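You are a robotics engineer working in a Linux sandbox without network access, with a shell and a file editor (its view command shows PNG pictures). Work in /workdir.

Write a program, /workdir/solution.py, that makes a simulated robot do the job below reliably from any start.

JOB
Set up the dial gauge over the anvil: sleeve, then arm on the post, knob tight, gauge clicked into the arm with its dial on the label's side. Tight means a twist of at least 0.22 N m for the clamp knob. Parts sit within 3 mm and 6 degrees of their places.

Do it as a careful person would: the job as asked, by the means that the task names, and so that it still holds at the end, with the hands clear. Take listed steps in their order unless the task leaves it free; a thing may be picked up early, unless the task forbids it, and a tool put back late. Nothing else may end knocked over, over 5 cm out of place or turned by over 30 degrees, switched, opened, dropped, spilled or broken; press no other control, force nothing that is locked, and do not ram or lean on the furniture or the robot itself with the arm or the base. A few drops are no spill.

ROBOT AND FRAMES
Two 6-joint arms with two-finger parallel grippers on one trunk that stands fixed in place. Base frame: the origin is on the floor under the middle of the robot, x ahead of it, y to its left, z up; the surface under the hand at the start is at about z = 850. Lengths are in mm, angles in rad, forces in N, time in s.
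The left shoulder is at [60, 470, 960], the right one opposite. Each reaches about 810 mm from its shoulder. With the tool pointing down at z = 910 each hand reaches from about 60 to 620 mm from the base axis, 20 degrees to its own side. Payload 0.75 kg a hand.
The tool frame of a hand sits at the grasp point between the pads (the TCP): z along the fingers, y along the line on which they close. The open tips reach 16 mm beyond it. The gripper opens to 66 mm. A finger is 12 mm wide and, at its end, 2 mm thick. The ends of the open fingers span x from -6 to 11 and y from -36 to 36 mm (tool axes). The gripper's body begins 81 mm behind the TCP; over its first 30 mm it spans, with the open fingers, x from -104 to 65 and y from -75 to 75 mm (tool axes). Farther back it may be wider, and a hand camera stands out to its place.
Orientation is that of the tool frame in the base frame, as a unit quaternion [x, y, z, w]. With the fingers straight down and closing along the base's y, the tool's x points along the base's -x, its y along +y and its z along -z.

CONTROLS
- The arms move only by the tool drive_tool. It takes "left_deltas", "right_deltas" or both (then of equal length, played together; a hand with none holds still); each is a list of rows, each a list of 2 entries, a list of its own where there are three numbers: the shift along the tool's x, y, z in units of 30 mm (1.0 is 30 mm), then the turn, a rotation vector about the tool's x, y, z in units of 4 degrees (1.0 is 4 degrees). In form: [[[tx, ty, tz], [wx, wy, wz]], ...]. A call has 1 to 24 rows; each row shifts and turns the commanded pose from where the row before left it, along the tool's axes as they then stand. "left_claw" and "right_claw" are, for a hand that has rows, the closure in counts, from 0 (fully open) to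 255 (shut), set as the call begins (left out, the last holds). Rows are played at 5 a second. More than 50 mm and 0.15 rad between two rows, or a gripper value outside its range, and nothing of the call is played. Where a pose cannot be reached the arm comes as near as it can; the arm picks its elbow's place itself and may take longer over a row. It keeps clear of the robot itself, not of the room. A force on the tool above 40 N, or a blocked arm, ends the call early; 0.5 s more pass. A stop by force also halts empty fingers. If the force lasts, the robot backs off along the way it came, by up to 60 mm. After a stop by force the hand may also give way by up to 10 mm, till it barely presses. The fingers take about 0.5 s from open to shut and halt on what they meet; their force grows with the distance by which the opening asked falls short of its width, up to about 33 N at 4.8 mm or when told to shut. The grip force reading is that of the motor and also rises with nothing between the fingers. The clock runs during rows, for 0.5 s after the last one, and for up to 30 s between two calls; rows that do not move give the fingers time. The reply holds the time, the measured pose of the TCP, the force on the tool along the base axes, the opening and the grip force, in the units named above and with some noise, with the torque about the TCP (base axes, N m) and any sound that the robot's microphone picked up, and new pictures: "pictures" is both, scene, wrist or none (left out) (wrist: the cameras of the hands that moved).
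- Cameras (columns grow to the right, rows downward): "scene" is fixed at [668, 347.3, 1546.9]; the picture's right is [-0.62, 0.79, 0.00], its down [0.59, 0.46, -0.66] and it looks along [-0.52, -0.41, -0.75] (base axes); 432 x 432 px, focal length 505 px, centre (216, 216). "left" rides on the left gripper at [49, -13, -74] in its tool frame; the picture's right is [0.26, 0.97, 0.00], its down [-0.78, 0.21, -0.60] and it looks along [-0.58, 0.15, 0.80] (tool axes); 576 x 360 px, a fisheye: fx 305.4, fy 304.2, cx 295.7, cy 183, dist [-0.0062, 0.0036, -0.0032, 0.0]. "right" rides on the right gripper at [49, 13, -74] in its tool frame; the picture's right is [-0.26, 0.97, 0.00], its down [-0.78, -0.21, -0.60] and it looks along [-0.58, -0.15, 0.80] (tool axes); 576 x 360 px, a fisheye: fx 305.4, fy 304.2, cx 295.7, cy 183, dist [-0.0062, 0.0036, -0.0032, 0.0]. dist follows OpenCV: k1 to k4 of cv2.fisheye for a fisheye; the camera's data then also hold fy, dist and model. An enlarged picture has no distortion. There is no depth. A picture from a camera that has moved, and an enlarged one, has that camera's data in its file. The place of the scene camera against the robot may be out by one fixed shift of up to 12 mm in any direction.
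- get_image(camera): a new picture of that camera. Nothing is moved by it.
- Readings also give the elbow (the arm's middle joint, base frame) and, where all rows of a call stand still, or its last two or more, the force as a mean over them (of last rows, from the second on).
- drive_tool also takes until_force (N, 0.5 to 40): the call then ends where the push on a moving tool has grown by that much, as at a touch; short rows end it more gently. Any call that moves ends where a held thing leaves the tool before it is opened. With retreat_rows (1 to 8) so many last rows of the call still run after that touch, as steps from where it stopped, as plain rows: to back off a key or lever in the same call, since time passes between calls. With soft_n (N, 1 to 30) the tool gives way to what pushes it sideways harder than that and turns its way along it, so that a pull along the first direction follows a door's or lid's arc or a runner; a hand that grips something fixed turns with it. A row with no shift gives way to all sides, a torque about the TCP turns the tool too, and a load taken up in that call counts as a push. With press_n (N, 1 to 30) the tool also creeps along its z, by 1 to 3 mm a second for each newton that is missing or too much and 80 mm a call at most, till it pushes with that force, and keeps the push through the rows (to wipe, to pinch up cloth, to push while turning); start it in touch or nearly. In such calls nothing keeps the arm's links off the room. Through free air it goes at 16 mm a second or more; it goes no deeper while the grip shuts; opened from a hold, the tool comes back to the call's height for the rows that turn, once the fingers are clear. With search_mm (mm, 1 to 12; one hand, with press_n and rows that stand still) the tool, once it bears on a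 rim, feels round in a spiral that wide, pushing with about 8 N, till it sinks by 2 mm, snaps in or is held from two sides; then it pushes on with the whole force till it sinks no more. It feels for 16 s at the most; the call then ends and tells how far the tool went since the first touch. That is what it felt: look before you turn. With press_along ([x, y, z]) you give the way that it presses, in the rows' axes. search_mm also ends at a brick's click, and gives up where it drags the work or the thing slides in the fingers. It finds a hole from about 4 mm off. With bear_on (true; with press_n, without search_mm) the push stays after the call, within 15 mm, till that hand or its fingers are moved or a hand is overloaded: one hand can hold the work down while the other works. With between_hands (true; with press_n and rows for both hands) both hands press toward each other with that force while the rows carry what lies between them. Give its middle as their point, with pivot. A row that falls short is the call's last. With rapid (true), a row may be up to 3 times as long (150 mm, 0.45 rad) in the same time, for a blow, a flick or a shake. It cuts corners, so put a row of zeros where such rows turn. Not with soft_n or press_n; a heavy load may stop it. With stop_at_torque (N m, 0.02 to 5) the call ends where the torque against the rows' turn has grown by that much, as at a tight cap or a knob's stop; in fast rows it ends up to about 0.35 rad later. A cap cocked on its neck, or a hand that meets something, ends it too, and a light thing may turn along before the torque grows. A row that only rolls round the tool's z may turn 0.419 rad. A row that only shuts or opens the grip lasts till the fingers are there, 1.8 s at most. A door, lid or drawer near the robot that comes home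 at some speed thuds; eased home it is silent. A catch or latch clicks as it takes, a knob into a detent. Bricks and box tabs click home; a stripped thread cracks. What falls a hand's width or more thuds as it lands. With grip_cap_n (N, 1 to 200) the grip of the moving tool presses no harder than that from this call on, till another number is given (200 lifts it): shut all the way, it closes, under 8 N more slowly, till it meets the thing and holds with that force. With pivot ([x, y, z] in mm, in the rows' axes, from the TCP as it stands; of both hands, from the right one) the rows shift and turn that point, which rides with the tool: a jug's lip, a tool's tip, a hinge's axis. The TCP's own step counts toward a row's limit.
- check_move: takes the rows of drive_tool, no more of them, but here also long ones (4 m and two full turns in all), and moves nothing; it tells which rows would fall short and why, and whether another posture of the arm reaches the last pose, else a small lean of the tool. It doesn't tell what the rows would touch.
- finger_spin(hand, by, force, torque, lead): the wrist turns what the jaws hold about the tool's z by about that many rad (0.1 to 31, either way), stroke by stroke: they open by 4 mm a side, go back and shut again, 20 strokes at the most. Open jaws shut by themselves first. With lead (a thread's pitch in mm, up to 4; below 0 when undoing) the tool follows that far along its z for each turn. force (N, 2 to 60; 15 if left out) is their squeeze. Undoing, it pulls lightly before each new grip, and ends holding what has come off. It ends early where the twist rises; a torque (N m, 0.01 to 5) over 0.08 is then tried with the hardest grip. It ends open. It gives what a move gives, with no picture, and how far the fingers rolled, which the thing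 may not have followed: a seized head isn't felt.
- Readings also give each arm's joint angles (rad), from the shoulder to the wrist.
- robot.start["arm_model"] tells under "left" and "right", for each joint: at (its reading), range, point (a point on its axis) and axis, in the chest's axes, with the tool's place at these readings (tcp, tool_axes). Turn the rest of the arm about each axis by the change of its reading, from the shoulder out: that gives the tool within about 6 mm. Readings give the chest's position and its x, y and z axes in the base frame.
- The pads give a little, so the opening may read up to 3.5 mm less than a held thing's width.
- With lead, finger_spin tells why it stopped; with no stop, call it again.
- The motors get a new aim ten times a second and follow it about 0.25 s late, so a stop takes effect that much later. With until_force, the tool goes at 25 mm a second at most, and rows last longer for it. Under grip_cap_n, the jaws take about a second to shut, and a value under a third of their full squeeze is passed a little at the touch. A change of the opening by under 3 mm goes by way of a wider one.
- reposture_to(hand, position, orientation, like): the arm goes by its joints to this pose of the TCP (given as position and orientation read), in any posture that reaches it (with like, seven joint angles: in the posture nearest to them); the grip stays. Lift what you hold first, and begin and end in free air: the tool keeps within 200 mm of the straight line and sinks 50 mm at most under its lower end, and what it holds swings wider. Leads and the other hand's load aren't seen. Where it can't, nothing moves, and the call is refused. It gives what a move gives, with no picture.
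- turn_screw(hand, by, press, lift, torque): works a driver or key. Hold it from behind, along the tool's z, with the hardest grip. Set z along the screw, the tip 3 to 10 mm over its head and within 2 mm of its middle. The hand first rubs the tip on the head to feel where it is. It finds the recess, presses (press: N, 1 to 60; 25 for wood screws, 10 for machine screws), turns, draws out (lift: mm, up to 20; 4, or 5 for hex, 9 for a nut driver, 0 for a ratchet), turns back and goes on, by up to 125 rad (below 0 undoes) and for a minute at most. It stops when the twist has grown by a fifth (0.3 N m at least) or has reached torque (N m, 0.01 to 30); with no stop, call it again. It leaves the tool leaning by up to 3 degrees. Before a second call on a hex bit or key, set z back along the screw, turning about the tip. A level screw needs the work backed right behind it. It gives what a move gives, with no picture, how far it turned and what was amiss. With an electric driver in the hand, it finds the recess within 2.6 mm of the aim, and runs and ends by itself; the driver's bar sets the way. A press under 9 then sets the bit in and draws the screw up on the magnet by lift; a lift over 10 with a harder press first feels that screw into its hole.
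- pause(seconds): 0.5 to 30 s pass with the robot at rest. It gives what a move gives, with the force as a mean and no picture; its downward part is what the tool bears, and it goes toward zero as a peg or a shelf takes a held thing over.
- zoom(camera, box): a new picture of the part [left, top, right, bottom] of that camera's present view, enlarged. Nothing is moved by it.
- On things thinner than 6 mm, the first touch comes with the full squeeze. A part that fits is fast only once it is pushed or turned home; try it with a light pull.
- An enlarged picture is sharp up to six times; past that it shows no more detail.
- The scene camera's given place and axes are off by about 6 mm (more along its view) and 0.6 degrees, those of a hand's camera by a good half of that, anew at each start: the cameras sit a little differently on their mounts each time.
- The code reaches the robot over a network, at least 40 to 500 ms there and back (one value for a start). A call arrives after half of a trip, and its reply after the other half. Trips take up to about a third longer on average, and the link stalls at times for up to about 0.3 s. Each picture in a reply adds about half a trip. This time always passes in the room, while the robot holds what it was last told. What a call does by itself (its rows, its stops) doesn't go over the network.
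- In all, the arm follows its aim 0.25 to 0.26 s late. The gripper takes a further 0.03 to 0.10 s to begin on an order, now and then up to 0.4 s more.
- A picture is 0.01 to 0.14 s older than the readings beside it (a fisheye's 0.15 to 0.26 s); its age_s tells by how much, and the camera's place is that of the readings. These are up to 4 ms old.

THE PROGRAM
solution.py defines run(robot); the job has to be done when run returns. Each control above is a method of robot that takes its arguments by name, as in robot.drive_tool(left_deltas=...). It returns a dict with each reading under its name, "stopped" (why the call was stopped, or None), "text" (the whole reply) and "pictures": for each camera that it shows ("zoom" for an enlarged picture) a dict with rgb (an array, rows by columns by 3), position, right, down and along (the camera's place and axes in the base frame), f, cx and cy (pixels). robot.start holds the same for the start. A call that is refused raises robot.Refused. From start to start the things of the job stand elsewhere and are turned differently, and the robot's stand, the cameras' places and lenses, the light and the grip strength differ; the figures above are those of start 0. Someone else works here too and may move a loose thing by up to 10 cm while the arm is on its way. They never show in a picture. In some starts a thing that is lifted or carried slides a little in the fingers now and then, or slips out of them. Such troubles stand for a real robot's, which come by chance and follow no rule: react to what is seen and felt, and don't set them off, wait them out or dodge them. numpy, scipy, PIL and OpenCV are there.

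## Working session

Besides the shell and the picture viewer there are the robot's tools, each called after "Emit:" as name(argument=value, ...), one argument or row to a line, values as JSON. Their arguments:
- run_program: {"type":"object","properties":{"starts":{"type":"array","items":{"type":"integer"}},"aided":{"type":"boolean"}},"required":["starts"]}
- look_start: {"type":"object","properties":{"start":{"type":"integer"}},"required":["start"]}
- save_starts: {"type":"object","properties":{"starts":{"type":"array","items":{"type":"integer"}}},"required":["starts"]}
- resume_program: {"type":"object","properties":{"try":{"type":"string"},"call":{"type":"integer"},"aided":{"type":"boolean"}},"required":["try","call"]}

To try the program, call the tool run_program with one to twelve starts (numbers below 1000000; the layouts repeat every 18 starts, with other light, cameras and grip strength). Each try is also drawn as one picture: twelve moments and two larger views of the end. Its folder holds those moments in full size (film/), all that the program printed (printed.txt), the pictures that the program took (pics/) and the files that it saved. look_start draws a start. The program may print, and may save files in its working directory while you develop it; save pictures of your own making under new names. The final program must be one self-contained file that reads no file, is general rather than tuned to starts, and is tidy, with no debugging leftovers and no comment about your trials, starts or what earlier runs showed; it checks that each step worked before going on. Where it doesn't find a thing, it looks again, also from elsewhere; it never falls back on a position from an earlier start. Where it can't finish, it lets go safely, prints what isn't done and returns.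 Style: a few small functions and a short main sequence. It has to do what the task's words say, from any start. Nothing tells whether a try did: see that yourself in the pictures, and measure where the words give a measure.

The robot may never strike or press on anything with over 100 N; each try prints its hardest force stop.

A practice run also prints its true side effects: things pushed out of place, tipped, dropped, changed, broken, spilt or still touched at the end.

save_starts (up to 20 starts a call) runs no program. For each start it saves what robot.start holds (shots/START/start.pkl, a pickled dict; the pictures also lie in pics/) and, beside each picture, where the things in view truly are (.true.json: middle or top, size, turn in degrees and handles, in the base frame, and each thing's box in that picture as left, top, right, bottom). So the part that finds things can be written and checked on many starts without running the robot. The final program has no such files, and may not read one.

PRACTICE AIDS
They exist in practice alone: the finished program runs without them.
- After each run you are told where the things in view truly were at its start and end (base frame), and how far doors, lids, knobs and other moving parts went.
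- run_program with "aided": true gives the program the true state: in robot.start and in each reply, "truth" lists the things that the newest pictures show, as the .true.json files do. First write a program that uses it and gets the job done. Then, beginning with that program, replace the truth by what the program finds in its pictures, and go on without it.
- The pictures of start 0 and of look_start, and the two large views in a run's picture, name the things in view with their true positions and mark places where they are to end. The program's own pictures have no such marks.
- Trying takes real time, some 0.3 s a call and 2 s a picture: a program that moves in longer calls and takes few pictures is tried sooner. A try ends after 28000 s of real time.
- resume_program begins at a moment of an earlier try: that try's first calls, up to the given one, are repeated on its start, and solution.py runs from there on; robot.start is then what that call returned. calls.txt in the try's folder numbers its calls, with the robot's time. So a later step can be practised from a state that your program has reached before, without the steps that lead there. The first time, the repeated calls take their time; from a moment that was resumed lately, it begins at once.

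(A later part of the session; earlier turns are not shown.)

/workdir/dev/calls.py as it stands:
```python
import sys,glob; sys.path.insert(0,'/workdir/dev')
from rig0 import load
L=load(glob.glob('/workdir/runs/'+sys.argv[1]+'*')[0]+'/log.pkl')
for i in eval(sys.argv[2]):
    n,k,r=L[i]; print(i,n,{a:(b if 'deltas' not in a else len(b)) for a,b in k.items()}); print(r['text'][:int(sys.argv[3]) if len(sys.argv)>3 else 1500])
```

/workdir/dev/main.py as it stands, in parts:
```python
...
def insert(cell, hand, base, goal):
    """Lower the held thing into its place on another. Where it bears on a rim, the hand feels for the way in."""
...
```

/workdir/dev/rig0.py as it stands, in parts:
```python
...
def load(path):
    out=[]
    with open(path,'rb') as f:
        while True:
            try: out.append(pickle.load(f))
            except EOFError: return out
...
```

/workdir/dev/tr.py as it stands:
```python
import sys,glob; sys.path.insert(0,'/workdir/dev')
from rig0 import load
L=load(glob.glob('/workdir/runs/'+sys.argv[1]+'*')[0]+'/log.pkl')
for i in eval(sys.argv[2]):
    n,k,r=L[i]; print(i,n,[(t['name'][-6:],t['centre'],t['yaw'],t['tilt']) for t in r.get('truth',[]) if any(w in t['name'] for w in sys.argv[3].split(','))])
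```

```bash
cd /workdir && sed -n '/^\[150\]/,/^\[196\]/p;/^\[36[0-9]\]/p' runs/028_start7/out.txt | cut -c1-130 | awk 'NR<48 || NR>49'; python3 dev/calls.py 028_start7 '[401]' | grep -v "^right\|chest\|elbow\|truth\|orient\|joint"; python3 dev/tr.py 028_start7 '[400,401,403,404]' 'dial,gauge arm'; python3 - <<'E'
import sys; sys.path.insert(0,'/workdir/dev')
from rig0 import load
L=load('/workdir/runs/028_start7/log.pkl'); prev=None; o=[]
for i,(n,k,r) in enumerate(L[140:372],140):
    T={t['name']:t for t in r.get('truth',[])}
    if 'gauge stand' in T:
        s=(T['gauge stand']['centre'][:2],T['gauge stand']['yaw'])
        if s!=prev: o.append(f"{i}:{s[0][0]:.0f},{s[0][1]:.0f},{s[1]:.0f}")
        prev=s
print(' '.join(o)); print(L[401][2].keys())
E
```

```text
[150]   see l stand 0.78 313 [-0.3 -1.2  0.4 -0.0  0.1  0.5] 
[151]    drive l 6  [406.4  59.1 976.0] err [1.3 0.9 0.5] F [ 11.7 -12.9   2.8] tq 0.07 w 49.6  
[152]    drive l 6  [405.3  57.8 974.8] err [ 0.2 -0.4 -0.7] F [ 11.0 -12.3   3.2] tq 0.04 w 49.6  
[153]    drive l 4  [405.5  58.1 975.2] err [ 0.4 -0.1 -0.3] F [ 2.1 -1.4  0.2] tq 0.07 w 32.2  
[154]    drive l 4  [405.4  57.8 975.3] err [ 0.3 -0.4  1.8] F [ 8.9 -8.9  1.8] tq 0.12 w 32.2  
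[155]    drive l 4  [405.7  57.7 975.2] err [ 0.6 -0.5  1.7] F [ 10.4 -11.8   1.7] tq 0.14 w 32.2  
[156]    drive l 4  [405.7  57.9 974.8] err [ 0.6 -0.3  1.4] F [ 5.5 -4.9  0.6] tq 0.12 w 32.2  
[157]    drive l 4  [406.0  57.6 974.7] err [ 0.9 -0.6  1.3] F [ 7.8 -7.6  0.0] tq 0.14 w 32.2  
[158]    drive l 4  [405.7  57.4 974.8] err [ 0.6 -0.8  1.5] F [ 5.7 -6.3 -0.3] tq 0.09 w 32.6  
[159]    drive l 4  [405.4  57.1 975.1] err [ 0.3 -1.1  1.8] F [ 1.6 -1.9  1.1] tq 0.09 w 32.6  
[160]    drive l 4  [402.5  58.1 974.9] err [-2.6 -0.1  1.7] F [-3.6  4.3 -0.8] tq 0.13 w 32.6  
[161]    drive l 4  [402.4  58.0 974.8] err [-2.7 -0.2  1.6] F [-4.0  3.8 -1.3] tq 0.11 w 32.6  
[162]    drive l 4  [402.2  57.9 974.8] err [-2.9 -0.3  1.7] F [-1.9  3.3 -0.4] tq 0.10 w 32.6  
[163]    drive l 4  [401.5  57.7 974.7] err [-3.6 -0.5  1.6] F [-5.0  5.6 -1.8] tq 0.09 w 32.6  
[164]    drive l 4  [401.3  57.6 974.7] err [-3.8 -0.6  1.7] F [ 1.1 -0.5  0.1] tq 0.15 w 32.6  
[165]    drive l 4  [401.5  57.6 974.5] err [-3.6 -0.6  1.5] F [ 10.3 -11.1   4.3] tq 0.13 w 32.6  
[166]    drive l 4  [401.2  57.8 974.5] err [-3.9 -0.4  1.6] F [ 1.2 -1.1 -0.4] tq 0.12 w 32.6  
[167]    drive l 4  [401.1  57.9 974.4] err [-4.0 -0.3  1.5] F [ 1.3 -1.9 -0.8] tq 0.13 w 32.6  
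[168]    drive l 4  [400.9  58.1 974.2] err [-4.2 -0.1  1.4] F [-0.3 -0.1  0.2] tq 0.11 w 32.6  
[169]    drive l 4  [401.4  57.7 974.6] err [-3.7 -0.5  1.8] F [-2.8  3.5 -4.5] tq -0.03 w 49.6  
[170]    drive l 24  [403.6  55.7 983.3] err [-1.5 -2.5  8.6] F [ 3.3 -3.5 -0.2] tq -0.09 w 49.6  
[171]    drive l 12  [403.8  55.6 983.5] err [-1.3 -2.6  8.8] F [ 7.3 -8.6  2.1] tq -0.04 w 49.6  
[172]   see l stand 0.89 289 [-3.7  1.5  0.0 -0.0 -0.0  2.3] 
[173]    drive l 1  [400.7  58.4 976.2] err [-0.6 -1.4  1.5] F [ 11.2 -12.9   2.5] tq -0.08 w 49.6  
[174]    drive l 6  [400.9  58.0 975.2] err [-0.4 -1.8  0.5] F [ 9.5 -9.5  1.4] tq 0.08 w 49.6  
[175]    drive l 6  [401.7  60.2 975.5] err [0.4 0.4 0.8] F [ 10.1 -11.0   1.7] tq 0.06 w 49.6  
[176]    drive l 4  [401.8  60.1 975.5] err [0.5 0.3 0.8] F [ 12.0 -14.0   2.1] tq 0.11 w 32.2  
[177]    drive l 4  [401.5  60.1 975.6] err [0.2 0.3 2.9] F [ 11.1 -12.1   3.2] tq 0.13 w 32.2  
[178]    drive l 4  [401.0  59.9 975.7] err [-0.3  0.1  3.0] F [-1.1  0.8  0.6] tq 0.15 w 32.2  
[179]    drive l 4  [401.5  59.8 975.5] err [0.2 0.0 2.9] F [ 2.9 -3.0  0.0] tq 0.12 w 32.2  
[180]    drive l 4  [401.3  59.8 975.6] err [-0.0  0.0  3.0] F [ 2.9 -3.3  0.0] tq 0.11 w 32.2  
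[181]    drive l 4  [401.3  60.1 975.6] err [-0.0  0.3  3.1] F [-2.8  3.5 -2.3] tq 0.13 w 32.2  
[182]    drive l 4  [401.2  60.8 975.8] err [-0.1  1.0  3.3] F [-4.0  6.8 -3.2] tq 0.12 w 32.2  
[183]    drive l 4  [401.2  60.6 975.7] err [-0.1  0.8  3.3] F [-5.4  8.2 -3.9] tq 0.13 w 32.2  
[184]    drive l 4  [401.8  60.0 975.5] err [0.5 0.2 3.1] F [ 6.7 -7.4 -0.4] tq 0.11 w 32.2  
[185]    drive l 4  [400.8  60.0 975.6] err [-0.5  0.2  3.3] F [-0.4  1.9  0.5] tq 0.11 w 32.2  
[186]    drive l 4  [400.4  59.9 975.6] err [-0.9  0.1  3.3] F [ 0.2 -0.8  0.9] tq 0.15 w 32.2  
[187]    drive l 4  [399.9  59.6 975.5] err [-1.4 -0.2  3.3] F [ 5.7 -5.3  0.4] tq 0.10 w 32.2  
[188]    drive l 4  [399.5  59.7 975.8] err [-1.8 -0.1  3.6] F [ 9.0 -8.0  1.2] tq 0.10 w 32.2  
[189]    drive l 4  [398.5  59.8 975.6] err [-2.8  0.0  3.5] F [-2.0  2.1  0.6] tq 0.15 w 32.2  
[190]    drive l 4  [399.4  60.3 975.3] err [-1.9  0.5  3.2] F [-2.0  1.5 -0.3] tq 0.09 w 32.2  
[191]    drive l 4  [399.7  60.6 975.1] err [-1.6  0.8  3.1] F [ 4.8 -2.9  0.4] tq 0.14 w 32.2  
[192]    drive l 4  [399.8  60.4 975.7] err [-1.5  0.6  3.7] F [ 2.3 -1.4 -0.9] tq 0.05 w 49.2  
[193]    drive l 24  [400.4  58.3 985.1] err [-0.9 -1.5 11.1] F [-2.0  2.5 -1.8] tq -0.04 w 49.2  
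[194]    drive l 12  [399.5  59.1 984.9] err [-1.8 -0.7 10.9] F [-6.4  8.6 -4.4] tq -0.09 w 49.2  
[195]   see l stand 0.91 258 [-0.2  3.5  0.2  0.0  0.0  3.1] 
[196]    drive l 1  [400.9  62.2 975.2] err [-0.2 -1.2  1.2] F [  9.3 -11.3   1.9] tq -0.05 w 49.2  
[362]    drive l 4  [402.1  72.0 969.9] err [ 2.7 -2.4  3.8] F [ 4.2 -4.0  4.6] tq 0.12 w 32.2  
[363]    drive l 4  [401.8  71.6 969.8] err [ 2.4 -2.8  3.7] F [ 5.8 -5.4  5.9] tq 0.14 w 32.2  
[364]    drive l 4  [401.3  71.4 969.9] err [ 1.9 -3.0  3.9] F [ 4.8 -2.9  4.2] tq 0.10 w 32.2  
[365]    drive l 4  [400.8  71.3 969.8] err [ 1.4 -3.1  3.8] F [ 5.6 -4.6  4.7] tq 0.14 w 32.2  
[366]    drive l 4  [400.5  71.6 969.6] err [ 1.1 -2.8  3.7] F [ 1.3 -2.5  3.1] tq 0.75 w 32.2  
[366] PULL_TIGHT left
[367]    drive l 1  [400.5  71.6 969.5] err [ 1.1 -2.8  7.6] F [ 6.8 -8.0 11.1] tq 0.77 w 32.2  
[368]    drive l 4  [399.5  73.3 966.0] err [ 0.1 -1.1  4.1] F [ 1.6 -1.7  2.9] tq 0.03 w 49.2  
[369]    drive l 8  [ 399.6   72.4 1025.1] err [ 0.1 -0.9  4.1] F [-10.1  11.5  -4.6] tq -0.05 w 49.2  
[369] CHECK_CLAMP
[369] checkpoint check_clamp
401 drive_tool {'press_n': 8, 'press_along': [-0.9877112619427789, 0.002735223320380012, 0.15626574027851106], 'search_mm': 3, 'left_deltas': 8}
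t: 733.1
left_position: [408.8, 6.7, 962.2]
left_contact_force: [-0.5, 0.9, 0.2]
left_mean force: [-0.54, 2.42, 6.0]
left_wrist_torque: [-0.14, 0.14, -0.35]
left_width: 53.3
left_grasp_force: 29.5
the left tool went since the first touch: [0.6, 1.0, -19.8]
heard: snap
stopped in row 8 (left hand): it sank and bears again, or is held from two sides; the commanded pose is now the measured one
400 drive_tool [('ge arm', [408.0, 37.0, 934.0], -76.0, 0), (' gauge', [416.0, -2.0, 973.0], -77.0, 0)]
401 drive_tool [('ge arm', [408.0, 37.0, 934.0], -76.0, 0), (' gauge', [416.0, -1.0, 954.0], -77.0, 0)]
403 drive_tool [('ge arm', [408.0, 37.0, 934.0], -76.0, 0), (' gauge', [416.0, -1.0, 954.0], -77.0, 0)]
404 drive_tool [('ge arm', [408.0, 37.0, 934.0], -76.0, 0), (' gauge', [416.0, -1.0, 954.0], -77.0, 0)]
140:405,15,-90 160:403,17,-88 177:402,17,-88 180:403,17,-87 181:403,18,-87 182:404,19,-85 191:405,20,-85 201:405,20,-84 202:406,21,-83 203:407,23,-82 204:408,23,-81 209:407,23,-81 212:408,23,-81 213:408,24,-81 224:408,24,-80 225:409,25,-79 226:409,26,-79 227:410,27,-78 228:411,27,-78 229:410,27,-78 232:410,27,-77 237:411,28,-77 243:410,28,-77 247:411,28,-77 248:411,29,-76 274:411,30,-76 276:411,30,-75 294:411,31,-75 317:411,32,-74 318:412,32,-74 322:411,32,-74 348:411,33,-74 354:411,32,-74 355:411,33,-74 363:411,33,-73 366:411,33,-74
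dict_keys(['stopped', 'text', 't', 'left_position', 'left_orientation', 'left_contact_force', 'left_mean force', 'left_wrist_torque', 'left_width', 'left_grasp_force', 'left_joint angles', 'left_elbow', 'right_position', 'right_orientation', 'right_contact_force', 'right_mean force', 'right_wrist_torque', 'right_width', 'right_grasp_force', 'right_joint angles', 'right_elbow', "left joints allow a turn about the tool's z of", 'the left tool went since the first touch', 'chest position', 'chest axes', 'heard', 'stopped in row 8 (left hand)', 'truth', 'pictures'])
```

```bash
cd /workdir && cat build.sh && wc -l src/*.py dev/main.py && cat src/a_head.py src/b_kin.py
```

```text
cd /workdir; cat $(ls src/*.py | LC_ALL=C sort) > dev/main.py
    20 src/a_head.py
    84 src/b_kin.py
   277 src/c_vis.py
   100 src/d_things.py
   172 src/e_hand.py
   114 src/f_look.py
   152 src/f_m_find.py
   134 src/g_plan.py
   152 src/h_steps.py
    91 src/i_knob.py
    43 src/j_run.py
  1339 dev/main.py
  2678 total
"""Set up the dial gauge over the anvil: sleeve, arm, clamp knob, gauge.

The things are found by fitting models of them to the edges in the hand cameras' pictures. Lengths are in mm,
angles in rad, and poses are 4 x 4 frames.
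"""
from collections import namedtuple
from copy import copy
from functools import lru_cache
from itertools import product

import cv2
import numpy as np
from scipy.spatial import ConvexHull, cKDTree
from scipy.spatial.transform import Rotation


class Trouble(Exception):
    """A step did not work."""


# ---------------------------------------------------------------- frames

X, Y, Z = np.eye(3)


def unit(v):
    return v / np.maximum(np.linalg.norm(v, axis=-1, keepdims=True), 1e-12)


def frame(rot=np.eye(3), at=(0, 0, 0)):
    t = np.eye(4)
    t[:3, :3], t[:3, 3] = rot, at
    return t


def shift(x=0.0, y=0.0, z=0.0):
    return frame(at=(x, y, z))


def turn(axis, angle):
    c, s = np.cos(angle), np.sin(angle)
    x, y, z = axis
    return frame(c * np.eye(3) + s * np.array([[0, -z, y], [z, 0, -x], [-y, x, 0]])
                 + (1 - c) * np.outer(axis, axis))


def inv(t):
    return frame(t[:3, :3].T, -t[:3, :3].T @ t[:3, 3])


def apply(t, points):
    return np.asarray(points, float) @ t[:3, :3].T + t[:3, 3]


def motion(step):
    """The frame of a shift and a rotation vector (six numbers)."""
    return frame(Rotation.from_rotvec(step[3:]).as_matrix(), step[:3])


def step_of(t):
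    return np.r_[t[:3, 3], Rotation.from_matrix(t[:3, :3]).as_rotvec()]


def rigid(t):
    """A frame, freed of the rounding errors that chains of products build up."""
    return motion(step_of(t))


def wrap(angle):
    return (angle + np.pi) % (2 * np.pi) - np.pi


def yaw_of(t):
    return np.arctan2(t[1, 0], t[0, 0])


# ---------------------------------------------------------------- arm kinematics

SHOULDER = {"left": np.array([60.0, 470, 960]), "right": np.array([60.0, -470, 960])}
ELBOW_OFFSET, UPPER_ARM, FOREARM, WRIST = 59.55, 300.0, 300.0, 199.75
JOINT_LOW = np.array([-3.0, -1.7, 0.40, -2.9, -1.75, -2.95])
JOINT_HIGH = np.array([3.0, 1.18, 2.9, 2.9, 2.13, 2.95])


def forward(side, q):
    return (frame(at=SHOULDER[side]) @ turn(Z, q[0]) @ turn(Y, q[1]) @ shift(ELBOW_OFFSET, 0, UPPER_ARM)
            @ turn(Y, q[2]) @ shift(z=FOREARM) @ turn(Z, q[3]) @ turn(Y, q[4]) @ turn(Z, q[5]) @ shift(z=WRIST))


def inverse(side, pose):
    """Joint angles for a tool pose (elbow up, wrist bent down); a pose out of reach gets a straight elbow."""
    w = pose[:3, 3] - WRIST * pose[:3, 2] - SHOULDER[side]
    upper, lean = np.hypot(ELBOW_OFFSET, UPPER_ARM), np.arctan2(ELBOW_OFFSET, UPPER_ARM)
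    bend = np.arccos(np.clip((w @ w - upper ** 2 - FOREARM ** 2) / (2 * upper * FOREARM), -1, 1))
    waist = np.arctan2(w[1], w[0])
    lift = (np.arctan2(np.hypot(w[0], w[1]), w[2]) - lean
            - np.arctan2(FOREARM * np.sin(bend), upper + FOREARM * np.cos(bend)))
    r = (turn(Z, waist) @ turn(Y, lift + lean + bend))[:3, :3].T @ pose[:3, :3]
    return np.array([waist, lift, bend + lean, np.arctan2(r[1, 2], r[0, 2]),
                     np.arccos(np.clip(r[2, 2], -1, 1)), np.arctan2(r[2, 1], -r[2, 0])])


def joint_margin(q):
    return min((q - JOINT_LOW).min(), (JOINT_HIGH - q).min(), q[4] - 0.25)
```

```bash
cd /workdir && cat src/c_vis.py src/d_things.py
```

```text
# ---------------------------------------------------------------- shapes

# Each finish: brightness and yellowness against the bench top (log ratios), and how far its brightness can be trusted.
FINISH = {"bench": (0.0, 0.0, 0.35), "dark": (-1.3, 0.0, 0.3), "hole": (-1.8, 0.0, 0.5), "steel": (-0.2, 0.0, 0.55),
          "white": (0.1, 0.0, 0.2), "yellow": (-0.6, 1.2, 0.5), "blue": (-0.7, -0.7, 0.4), "wood": (-0.4, 0.6, 0.4)}


def edge_points(edges, place):
    """Points along edges (two ends, two face normals, whether the faces blend), with what their edge has."""
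    p, q, f, g, smooth = (np.array(v) for v in zip(*edges))
    counts = np.maximum(1, (np.linalg.norm(q - p, axis=1) / 1.5 + 0.37).astype(int))
    k = np.repeat(np.arange(len(p)), counts)
    share = np.concatenate([(np.arange(n) + 0.5) / n for n in counts])
    rot = place[:3, :3].T
    return apply(place, p[k] + share[:, None] * (q - p)[k]), unit(q - p)[k] @ rot, np.stack([f, g], 1)[k] @ rot, smooth[k]


class Solid:
    """A prism along the z of its place, perhaps with a chamfered hole: points on its edges, and what it hides."""

    def __init__(self, outline, low, high, finish, place=np.eye(4), hole=None, chamfer=0.0, glossy=False):
        self.low, self.high, self.finish, self.local = low, high, FINISH[finish], inv(place)
        loops = [np.asarray(outline, float)] + ([] if hole is None else [np.asarray(hole, float)[::-1]])
        self.corners = np.vstack(loops)
        self.sides = np.vstack([np.roll(loop, -1, 0) - loop for loop in loops])
        edges = []
        for loop, sunk in zip(loops, (0, chamfer)):
            a = np.c_[loop, np.zeros(len(loop))]
            b = np.roll(a, -1, 0)
            normals = unit(np.cross(b - a, Z))
            mouth = a.mean(0) + (a - a.mean(0)) * (1 + sunk / abs((a[0] - a.mean(0)) @ normals[0])) + high * Z
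            for i, n in enumerate(normals):
                edges.append((a[i] + (high - sunk) * Z, b[i] + (high - sunk) * Z, n, Z, False))
                if sunk:
                    edges.append((mouth[i - 1], mouth[i], Z, Z, False))
                if high - low > 1:
                    edges.append((a[i] + low * Z, b[i] + low * Z, n, -Z, False))
                    edges.append((a[i] + low * Z, a[i] + (high - sunk) * Z, n, normals[i - 1], n @ normals[i - 1] > 0.5))
        self.points, self.tangents, self.faces, self.smooth = edge_points(edges, place)
        self.glossy = np.full(len(self.points), glossy)

    def moved(self, pose, edged=True):
        """The solid at another place. Without edges it only hides what is behind it."""
        solid = copy(self)
        solid.local, solid.points = self.local @ inv(pose), apply(pose, self.points)
        solid.tangents, solid.faces = self.tangents @ pose[:3, :3].T, edged * self.faces @ pose[:3, :3].T
        return solid

    def entry(self, eye, rays):
        """Where along each ray it enters the solid (inf for a miss)."""
        eye, rays = apply(self.local, eye), rays @ self.local[:3, :3].T + 1e-9
        to, across = self.corners - eye[:2], self.sides[:, ::-1] * (1, -1)
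        rate = rays[:, :2] @ across.T
        wall = (to * across).sum(1) / rate
        share = (np.outer(rays[:, 1], to[:, 0]) - np.outer(rays[:, 0], to[:, 1])) / rate
        crossed, height = (share >= 0) & (share < 1), eye[2] + wall * rays[:, 2:]
        cap = (np.where(rays[:, 2] < 0, self.high, self.low) - eye[2]) / rays[:, 2]
        on_cap = ((crossed & (wall > cap[:, None])).sum(1) % 2 == 1) & (cap > 0)
        on_wall = crossed & (wall > 0) & (height > self.low) & (height < self.high)
        return np.minimum(np.where(on_cap, cap, np.inf), np.where(on_wall, wall, np.inf).min(1))


class Lump:
    """The convex hull of some points, to be used like a Solid."""

    def __init__(self, corners, finish):
        hull, self.finish = ConvexHull(corners), FINISH[finish]
        self.corners, self.planes = hull.points, hull.equations
        edges = [(*hull.points[np.intersect1d(hull.simplices[i], hull.simplices[j])], self.planes[i, :3], self.planes[j, :3], True)
                 for i, near in enumerate(hull.neighbors) for j in near if i < j and self.planes[i, :3] @ self.planes[j, :3] < 0.999]
        self.points, self.tangents, self.faces, self.smooth = edge_points(edges, np.eye(4))
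        self.glossy = np.full(len(self.points), False)

    def entry(self, eye, rays):
        rate = rays @ self.planes[:, :3].T + 1e-12
        t = -(self.planes[:, :3] @ eye + self.planes[:, 3]) / rate
        first = np.where(rate < 0, t, -np.inf).max(1)
        return np.where((first > 0) & (first < np.where(rate > 0, t, np.inf).min(1)), first, np.inf)

    def distance(self, points):
        return (points @ self.planes[:, :3].T + self.planes[:, 3]).max(1).min(initial=np.inf)


def circle(radius, x=0.0, y=0.0, lobes=0, depth=0.0):
    n = 70 if radius > 10 else 36
    a = np.arange(n) * 2 * np.pi / n
    r = radius - depth * (1 - np.cos(lobes * a)) / 2
    return np.c_[x + r * np.cos(a), y + r * np.sin(a)]


def rectangle(x0, x1, y0, y1):
    return [(x0, y0), (x1, y0), (x1, y1), (x0, y1)]


class Shape:
    def __init__(self, *solids):
        self.solids = solids
        for name in ("points", "tangents", "faces", "smooth", "glossy"):
            setattr(self, name, np.concatenate([getattr(s, name) for s in solids]))


# ---------------------------------------------------------------- pictures

class View:
    """An enlarged picture with its camera."""

    def __init__(self, picture):
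        self.rgb = picture["rgb"]
        axes = np.column_stack([picture["right"], picture["down"], picture["along"]])
        self.pose = frame(Rotation.from_matrix(axes).as_matrix(), picture["position"])
        self.f, self.centre = picture["f"], np.array([picture["cx"], picture["cy"]]) - 0.5
        r, g, b = self.rgb.astype(np.float32).transpose(2, 0, 1) + 12
        light = (r + g + b) / 3
        self.tone = np.dstack([light, (r + g) / 2 - b]) / cv2.GaussianBlur(light, (0, 0), 25)[..., None]
        self.blurred = {}

    def project(self, points):
        return self.centre + self.f * points[..., :2] / np.maximum(points[..., 2:], 1e-3)

    def rays(self, pixels):
        return np.concatenate([(pixels - self.centre) / self.f, np.ones(pixels.shape[:-1] + (1,))], -1)

    def holds(self, pixels, rim=3):
        return ((pixels > rim) & (pixels < np.array(self.rgb.shape[1::-1]) - 1 - rim)).all(-1)

    def sample(self, pixels, blur):
        if blur not in self.blurred:
            self.blurred[blur] = cv2.GaussianBlur(self.tone, (0, 0), blur)
        p = pixels.astype(np.float32)
        return cv2.remap(self.blurred[blur], p[..., 0], p[..., 1], cv2.INTER_LINEAR, borderMode=cv2.BORDER_REPLICATE)


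def first_hits(things, rays):
    """For rays from the camera: the depth, the finish and the number of the first of the things that each meets."""
    depth, finish = np.full(len(rays), np.inf), np.tile(FINISH["bench"], (len(rays), 1))
    which = np.full(len(rays), -1)
    for k, (shape, pose) in enumerate(things):
        eye, turned = inv(pose)[:3, 3], rays @ pose[:3, :3]
        for solid in shape.solids:
            t = solid.entry(eye, turned)
            nearer = t < depth
            depth[nearer], finish[nearer], which[nearer] = t[nearer], solid.finish, k
    return depth, finish, which


class Edges:
    """The edge points of a shape that a view shows, and the step in tone to be expected at each."""

    def __init__(self, view, shape, pose, others=(), most=500):
        # A glossy face that is seen at a flat angle mirrors the bench and shows no edge of its own.
        facing = np.einsum("nij,nj->ni", shape.faces, unit(inv(pose)[:3, 3] - shape.points)) > 0.4 * shape.glossy[:, None]
        points = apply(pose, shape.points)
        keep = np.flatnonzero(np.where(shape.smooth, facing[:, 0] != facing[:, 1], facing.any(1))
                              & (points[:, 2] > 15) & view.holds(view.project(points)))
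        keep = keep[np.linspace(0, len(keep) - 1, min(most, len(keep))).astype(int)]
        self.view, self.points, self.tangents = view, shape.points[keep], shape.tangents[keep]
        points, pixels, normals = self.placed(pose)
        rays = view.rays(np.vstack([pixels + 1.5 * normals, pixels - 1.5 * normals]))
        depth, finish, _ = (v.reshape(2, len(keep), *v.shape[1:]) for v in first_hits([(shape, pose), *others], rays))
        before = (points[:, 2] - 1.0 - depth) * view.f / points[:, 2]
        seen = (before.max(0) < 12) & (before.min(0) < 1.5)
        if others:
            rays = view.rays(np.vstack([pixels + k * normals for k in (-8, 8)]))
            seen &= first_hits(others, rays)[0].reshape(2, -1).min(0) > points[:, 2]
        step = finish[0, :, :2] - finish[1, :, :2]
        step[np.abs(step[:, 0]) < finish[:, :, 2].sum(0), 0] = 0
        step[:, 0] *= np.where(step[:, 1] == 0, 1, 0.3)
        self.points, self.tangents, self.step = self.points[seen], self.tangents[seen], unit(step[seen])
        self.signed = self.step.any(1)

    def placed(self, pose):
        points = apply(pose, self.points)
        pixels = self.view.project(points)
        along = unit(self.view.project(points + 0.1 * self.tangents @ pose[:3, :3].T) - pixels)
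        return points, pixels, np.c_[along[:, 1], -along[:, 0]]

    def strength(self, pixels, normals, reach):
        """How well the picture shows each expected step, at places up to reach pixels to either side."""
        stride = max(0.5, reach / 10)
        offsets = np.arange(-round(reach / stride) - 2, round(reach / stride) + 3) * stride
        tone = self.view.sample(pixels[:, None] + offsets[:, None] * normals[:, None], max(0.9, 0.8 * stride))
        slope = (tone[:, 2:] - tone[:, :-2]) * max(1.0, 0.9 / stride)
        signed = np.maximum((slope * self.step[:, None]).sum(2), 0)
        return offsets[1:-1], np.where(self.signed[:, None], signed, np.abs(slope[..., 0]))

    def match(self, pose, reach):
        """For each point: how far off the picture's edge lies, its weight, and how a change of pose moves the point."""
        points, pixels, normals = self.placed(pose)
        offsets, strength = self.strength(pixels, normals, reach)
        before, peak, after = strength[:, :-2], strength[:, 1:-1], strength[:, 2:]
        merit = np.where((peak >= before) & (peak > after), np.sqrt(peak), 0) * np.exp(-0.7 * (offsets[1:-1] / reach) ** 2)
        at = np.arange(len(points)), merit.argmax(1)
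        bend = np.minimum(before[at] - 2 * peak[at] + after[at], -1e-9)
        off = offsets[1:-1][at[1]] + np.clip((before[at] - after[at]) / bend / 2, -0.5, 0.5) * (offsets[1] - offsets[0])
        weight = np.clip(peak[at] / 0.12 - 0.15, 0, 1) * (merit[at] > 0) * np.where(self.signed, 1, 0.5)
        pull = np.c_[normals, -(normals * points[:, :2]).sum(1) / points[:, 2]] * self.view.f / points[:, 2:]
        pull = pull @ pose[:3, :3]
        return off, weight, np.c_[pull, np.cross(self.points, pull)]

    def agreement(self, pose, reach):
        """The share of the points that have an edge of the picture close by."""
        if len(self.points) < 15:
            return 0.0
        off, weight, _ = self.match(pose, reach)
        return (weight * np.exp(-(2 * off / reach) ** 2)).sum() / np.where(self.signed, 1, 0.5).sum()


def doubt(pose, across, up, tilt, yaw, pivot=None):
    """The prior for a pose that may be out by so many mm and degrees, along and about the room's axes at a pivot."""
    axes = np.kron(np.eye(2), pose[:3, :3])
    if pivot is not None:
        axes[:3, 3:] = np.cross(pose[:3, :3].T, pivot - pose[:3, 3]).T
    return axes.T @ np.diag(1 / np.r_[across, across, up, np.radians([tilt, tilt, yaw])] ** 2) @ axes


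def fit(view, shape, guess, prior, others=(), reaches=(12, 8, 5, 3, 2)):
    """The pose of a shape in the camera's frame, drawn to the picture's edges, and the share of them that fits."""
    pose = guess = rigid(guess)
    for reach in reaches:
        edges = Edges(view, shape, pose, others)
        if len(edges.points) < 15:
            return pose, 0.0
        for _ in range(3):
            off, weight, jacobian = edges.match(pose, reach)
            change, away = np.zeros(6), step_of(inv(guess) @ pose)
            for width in (1.0, 0.5, 0.3):
                w = weight / (1 + ((off - jacobian @ change) / (width * reach)) ** 2) ** 2 / (1 + reach ** 2 / 4)
                change = np.linalg.solve(jacobian.T @ (w[:, None] * jacobian) + prior, jacobian.T @ (w * off) - prior @ away)
            pose = pose @ motion(change)
    return pose, edges.agreement(pose, 3)


class Slopes:
    """The steps in tone of some images, for finding an outline by trying it at many shifts."""

    PAD = 70

    def __init__(self, *tones):
        slopes = [np.nan_to_num(np.dstack(np.gradient(cv2.GaussianBlur(t, (0, 0), 1.0), axis=(1, 0)))) for t in tones]
        self.slopes = [np.pad(s / (np.linalg.norm(s, axis=2, keepdims=True) + 0.04), [(self.PAD,) * 2] * 2 + [(0, 0)]) for s in slopes]
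        self.known = {}

    def response(self, angle, step):
        """How much each pixel, in the best of the images, looks like a step in the direction of an angle."""
        if (angle, step) not in self.known:
            mixes = np.kron(turn(Z, -angle)[:2, :2], step if any(step) else (1, 0))
            across, along = np.array([cv2.transform(slope, mixes) for slope in self.slopes]).transpose(3, 0, 1, 2)
            fitting = np.maximum(across, 0) ** 2 if any(step) else 0.5 * across ** 2
            self.known[angle, step] = (fitting - 0.6 * along ** 2).max(0)
        return self.known[angle, step]

    def vote(self, pixels, normals, steps, span):
        """The mean response of some edge points at shifts of up to span (columns, rows)."""
        angles = np.round(np.arctan2(normals[:, 1], normals[:, 0]) * 8 / np.pi) * np.pi / 8
        total = sum(self.response(angle, tuple(np.round(step * 2) / 2))[v:v + 2 * span[1] + 1, u:u + 2 * span[0] + 1]
                    for (u, v), angle, step in zip(np.rint(pixels).astype(int) + self.PAD - span, angles, steps))
        return total / np.where(steps.any(1), 1, 0.5).sum()


def locate(view, shape, guess, prior, others, angle):
    """As fit, for a guess that may be off by the given angle as the camera sees it."""
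    edges = Edges(view, shape, guess, others, most=160)
    if len(edges.points) < 15:
        return guess, 0.0
    points, pixels, normals = edges.placed(guess)
    shrink = float(np.clip(np.ptp(pixels, axis=0).max() / 70, 2, 6))
    tone = cv2.resize(view.tone, None, fx=1 / shrink, fy=1 / shrink, interpolation=cv2.INTER_AREA)
    span, middle = min(int(angle * view.f / shrink) + 1, Slopes.PAD - 2), points.mean(0)
    fits = [fit(view, shape, guess, prior, others, (5, 3, 2))]
    votes = Slopes(tone).vote((pixels + 0.5) / shrink - 0.5, normals, edges.step, (span, span))
    for _ in range(2):
        v, u = np.unravel_index(votes.argmax(), votes.shape)
        moved = view.rays(view.project(middle) + (np.array([u, v]) - span) * shrink) * middle[2]
        fits.append(fit(view, shape, shift(*(moved - middle)) @ guess, prior, others, (18, 12, 8, 5, 3, 2)))
        votes[max(v - 3, 0):v + 4, max(u - 3, 0):u + 4] = 0
    return max(fits, key=lambda f: f[1])


# ---------------------------------------------------------------- the things of the job

BENCH = 850.0
POST, ANVIL = 38.0, -34.0
FACING = turn(Y, -np.pi / 2)

# Stand: origin under its middle, label toward -x. Arm: origin under its square hole, bar along x.
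# Gauge: origin in the middle of its body, stem down, dial toward -x.
STAND = Shape(Solid(rectangle(-42, 42, -62, 62), 0, 38.2, "dark", glossy=True),
              Solid(circle(16, 0, ANVIL), 43.9, 44.8, "steel"),
              Solid(rectangle(-8.5, 8.5, POST - 8.5, POST + 8.5), 38.2, 90.8, "steel"),
              Solid(circle(4, 0, POST), 90.8, 103.3, "steel"),
              Solid(circle(3, 0, POST), 104.9, 105, "steel"),
              Solid(rectangle(12.5, 29, -45.3, 45.3), 42, 42.2, "white", FACING, glossy=True))
REST = Shape(Solid(rectangle(-32, 32, -32, 32), 0, 52, "wood"), Solid(circle(4.65), 52, 52.1, "hole"))
SLEEVE = Shape(Solid(circle(17), 0, 35, "yellow", hole=circle(12.35), chamfer=1.2))
ARM = Shape(Solid(rectangle(-15.8, 30.3, -16, 16), 0, 17.6, "blue", hole=rectangle(-9.3, 9.3, -9.3, 9.3), chamfer=1.4),
            Solid(rectangle(30.3, 83, -10.9, 10.9), 0, 17.6, "blue", hole=circle(4.2, POST - ANVIL)),
            Solid(circle(8.5, POST - ANVIL), 17.6, 17.7, "yellow", hole=circle(5.6, POST - ANVIL)))
KNOB = Shape(Solid(circle(17, lobes=7, depth=2.3), 14.1, 25.6, "dark"), Solid(circle(11), 0, 14.1, "dark"))
CASE = Shape(Solid(circle(27.1), -8.6, 7, "steel", FACING), Solid(circle(28), 7, 11, "dark", FACING),
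             Solid(circle(25.3), 11, 11.2, "white", FACING))
SPINDLE = Shape(Solid(circle(7), -32.2, -26, "steel"), Solid(circle(4), -54.4, -32.2, "steel"),
                Solid(circle(1.55), -77.3, -54.4, "steel"), Solid(circle(2.6), 26, 33.9, "steel"),
                Solid(rectangle(0, 19, -0.4, 0.4), 11.2, 11.3, "dark", FACING))
GAUGE = Shape(*CASE.solids, *SPINDLE.solids)

# Where the parts sit on the stand, and the gauge in the arm and in its rest. The arm droops till it is clamped.
SLEEVE_SEAT = shift(0, POST, 40)
ARM_SEAT = shift(0, POST, 75) @ turn(Z, -np.pi / 2)
DROOP = shift(17) @ turn(Y, 0.05) @ shift(-17)
KNOB_SEAT, THREAD, PITCH = shift(0, POST, 93), 8.5, 1.25
IN_ARM = shift(POST - ANVIL, 0, 50) @ turn(Z, np.pi / 2)
IN_REST = shift(z=84.3)

OPEN = 66.0
LEANS = (0, 10, -10, 18, -18, 26, -26, 34, -34)

# A way to be held: the tool's pose, the width held, the opening to come with, its worth, and whether it serves to fit the part.
Grasp = namedtuple("Grasp", "tool width opening worth fits")
# A way to lie on the bench: the pose, the heights of the outline seen from above, and the turn after which it repeats.
Lie = namedtuple("Lie", "pose heights period")


class Thing:
    """A thing of the job: its shape, its ways to lie and to be held, the turns that leave it alike, and where it is.

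    A part also has a seat on the stand, and a mouth: the height over that seat at which it begins to go in.
    """

    def __init__(self, name, shape, lies, grasps=(), seat=None, mouth=0.0, twins=(np.eye(4),)):
        self.name, self.lies, self.grasps, self.seat, self.mouth, self.twins = name, lies, grasps, seat, mouth, twins
        self.reshape(shape)
        self.pose = self.hint = None

    def reshape(self, shape):
        filled = np.vstack([s.points.mean(0) + k * (s.points - s.points.mean(0)) for s in shape.solids for k in (1, 0.5)])
        self.shape, self.cloud = shape, filled[np.unique(np.floor(filled / 4), axis=0, return_index=True)[1]]

    def put(self, pose):
        """Take this pose, set flat on the bench if it is nearly so."""
        self.pose = pose
        for lie in self.lies:
            foot = pose @ inv(lie.pose)
            if foot[2, 2] > np.cos(0.09) and abs(foot[2, 3] - BENCH) < 9:
                self.pose = shift(*foot[:2, 3], BENCH) @ turn(Z, yaw_of(foot)) @ lie.pose

    def lose(self):
        if self.pose is not None:
            self.pose, self.hint = None, self.pose[:2, 3]


def leaning(place, lean, depth, flip=0, along=3.0):
    """A tool pose that comes down the z of a place and closes along its y, leaning by so many degrees."""
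    return place @ turn(Y, np.radians(180 - lean)) @ turn(Z, np.radians(flip)) @ shift(-along, 0, depth)


def from_above(place, width, depth, flips=(0,), worth=0, fits=True):
    return [Grasp(leaning(place, lean, depth, flip), width, width + spare, worth - abs(lean) / 4 + spare - 16, fits)
            for lean in LEANS for flip in flips for spare in (16, 8)]


def spins(count):
    return [turn(Z, k * 2 * np.pi / count) for k in range(count)]


def make_things():
    by_block = from_above(shift(-2, 0, 11), 32, -8, (0, 180))
    by_bar = [grasp for x in (42, 58) for grasp in from_above(shift(x, 0, 11), 22, -9, (0, 180), -8, False)]
    by_rim = [Grasp(leaning(turn(X, np.radians(roll)) @ FACING, lean, depth, flip), 56, OPEN, depth / 3 - abs(roll) / 10, True)
              for roll in range(-48, 49, 12) for lean in range(-40, 221, 10) for depth in (-10.5, -2) for flip in (0, 180)]
    upright, face_up, face_down = np.eye(4), shift(z=10) @ inv(FACING), shift(z=11) @ FACING
    return [Thing("stand", STAND, [Lie(upright, (39, 0), 360)]),
            Thing("rest", REST, [Lie(upright, (52,), 90)]),
            Thing("sleeve", SLEEVE, [Lie(upright, (35,), 10)], from_above(shift(z=22), 34, -5), SLEEVE_SEAT, 51, spins(24)),
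            Thing("arm", ARM, [Lie(upright, (18,), 360)], by_block + by_bar, ARM_SEAT, 16),
            Thing("knob", KNOB, [Lie(upright, (24,), 50)], from_above(shift(z=20), 33, -6), KNOB_SEAT @ shift(z=THREAD), 4.5, spins(24)),
            Thing("gauge", GAUGE, [Lie(face_up, (21,), 10), Lie(face_down, (20,), 10)], by_rim, ARM_SEAT @ IN_ARM, 48)]
```

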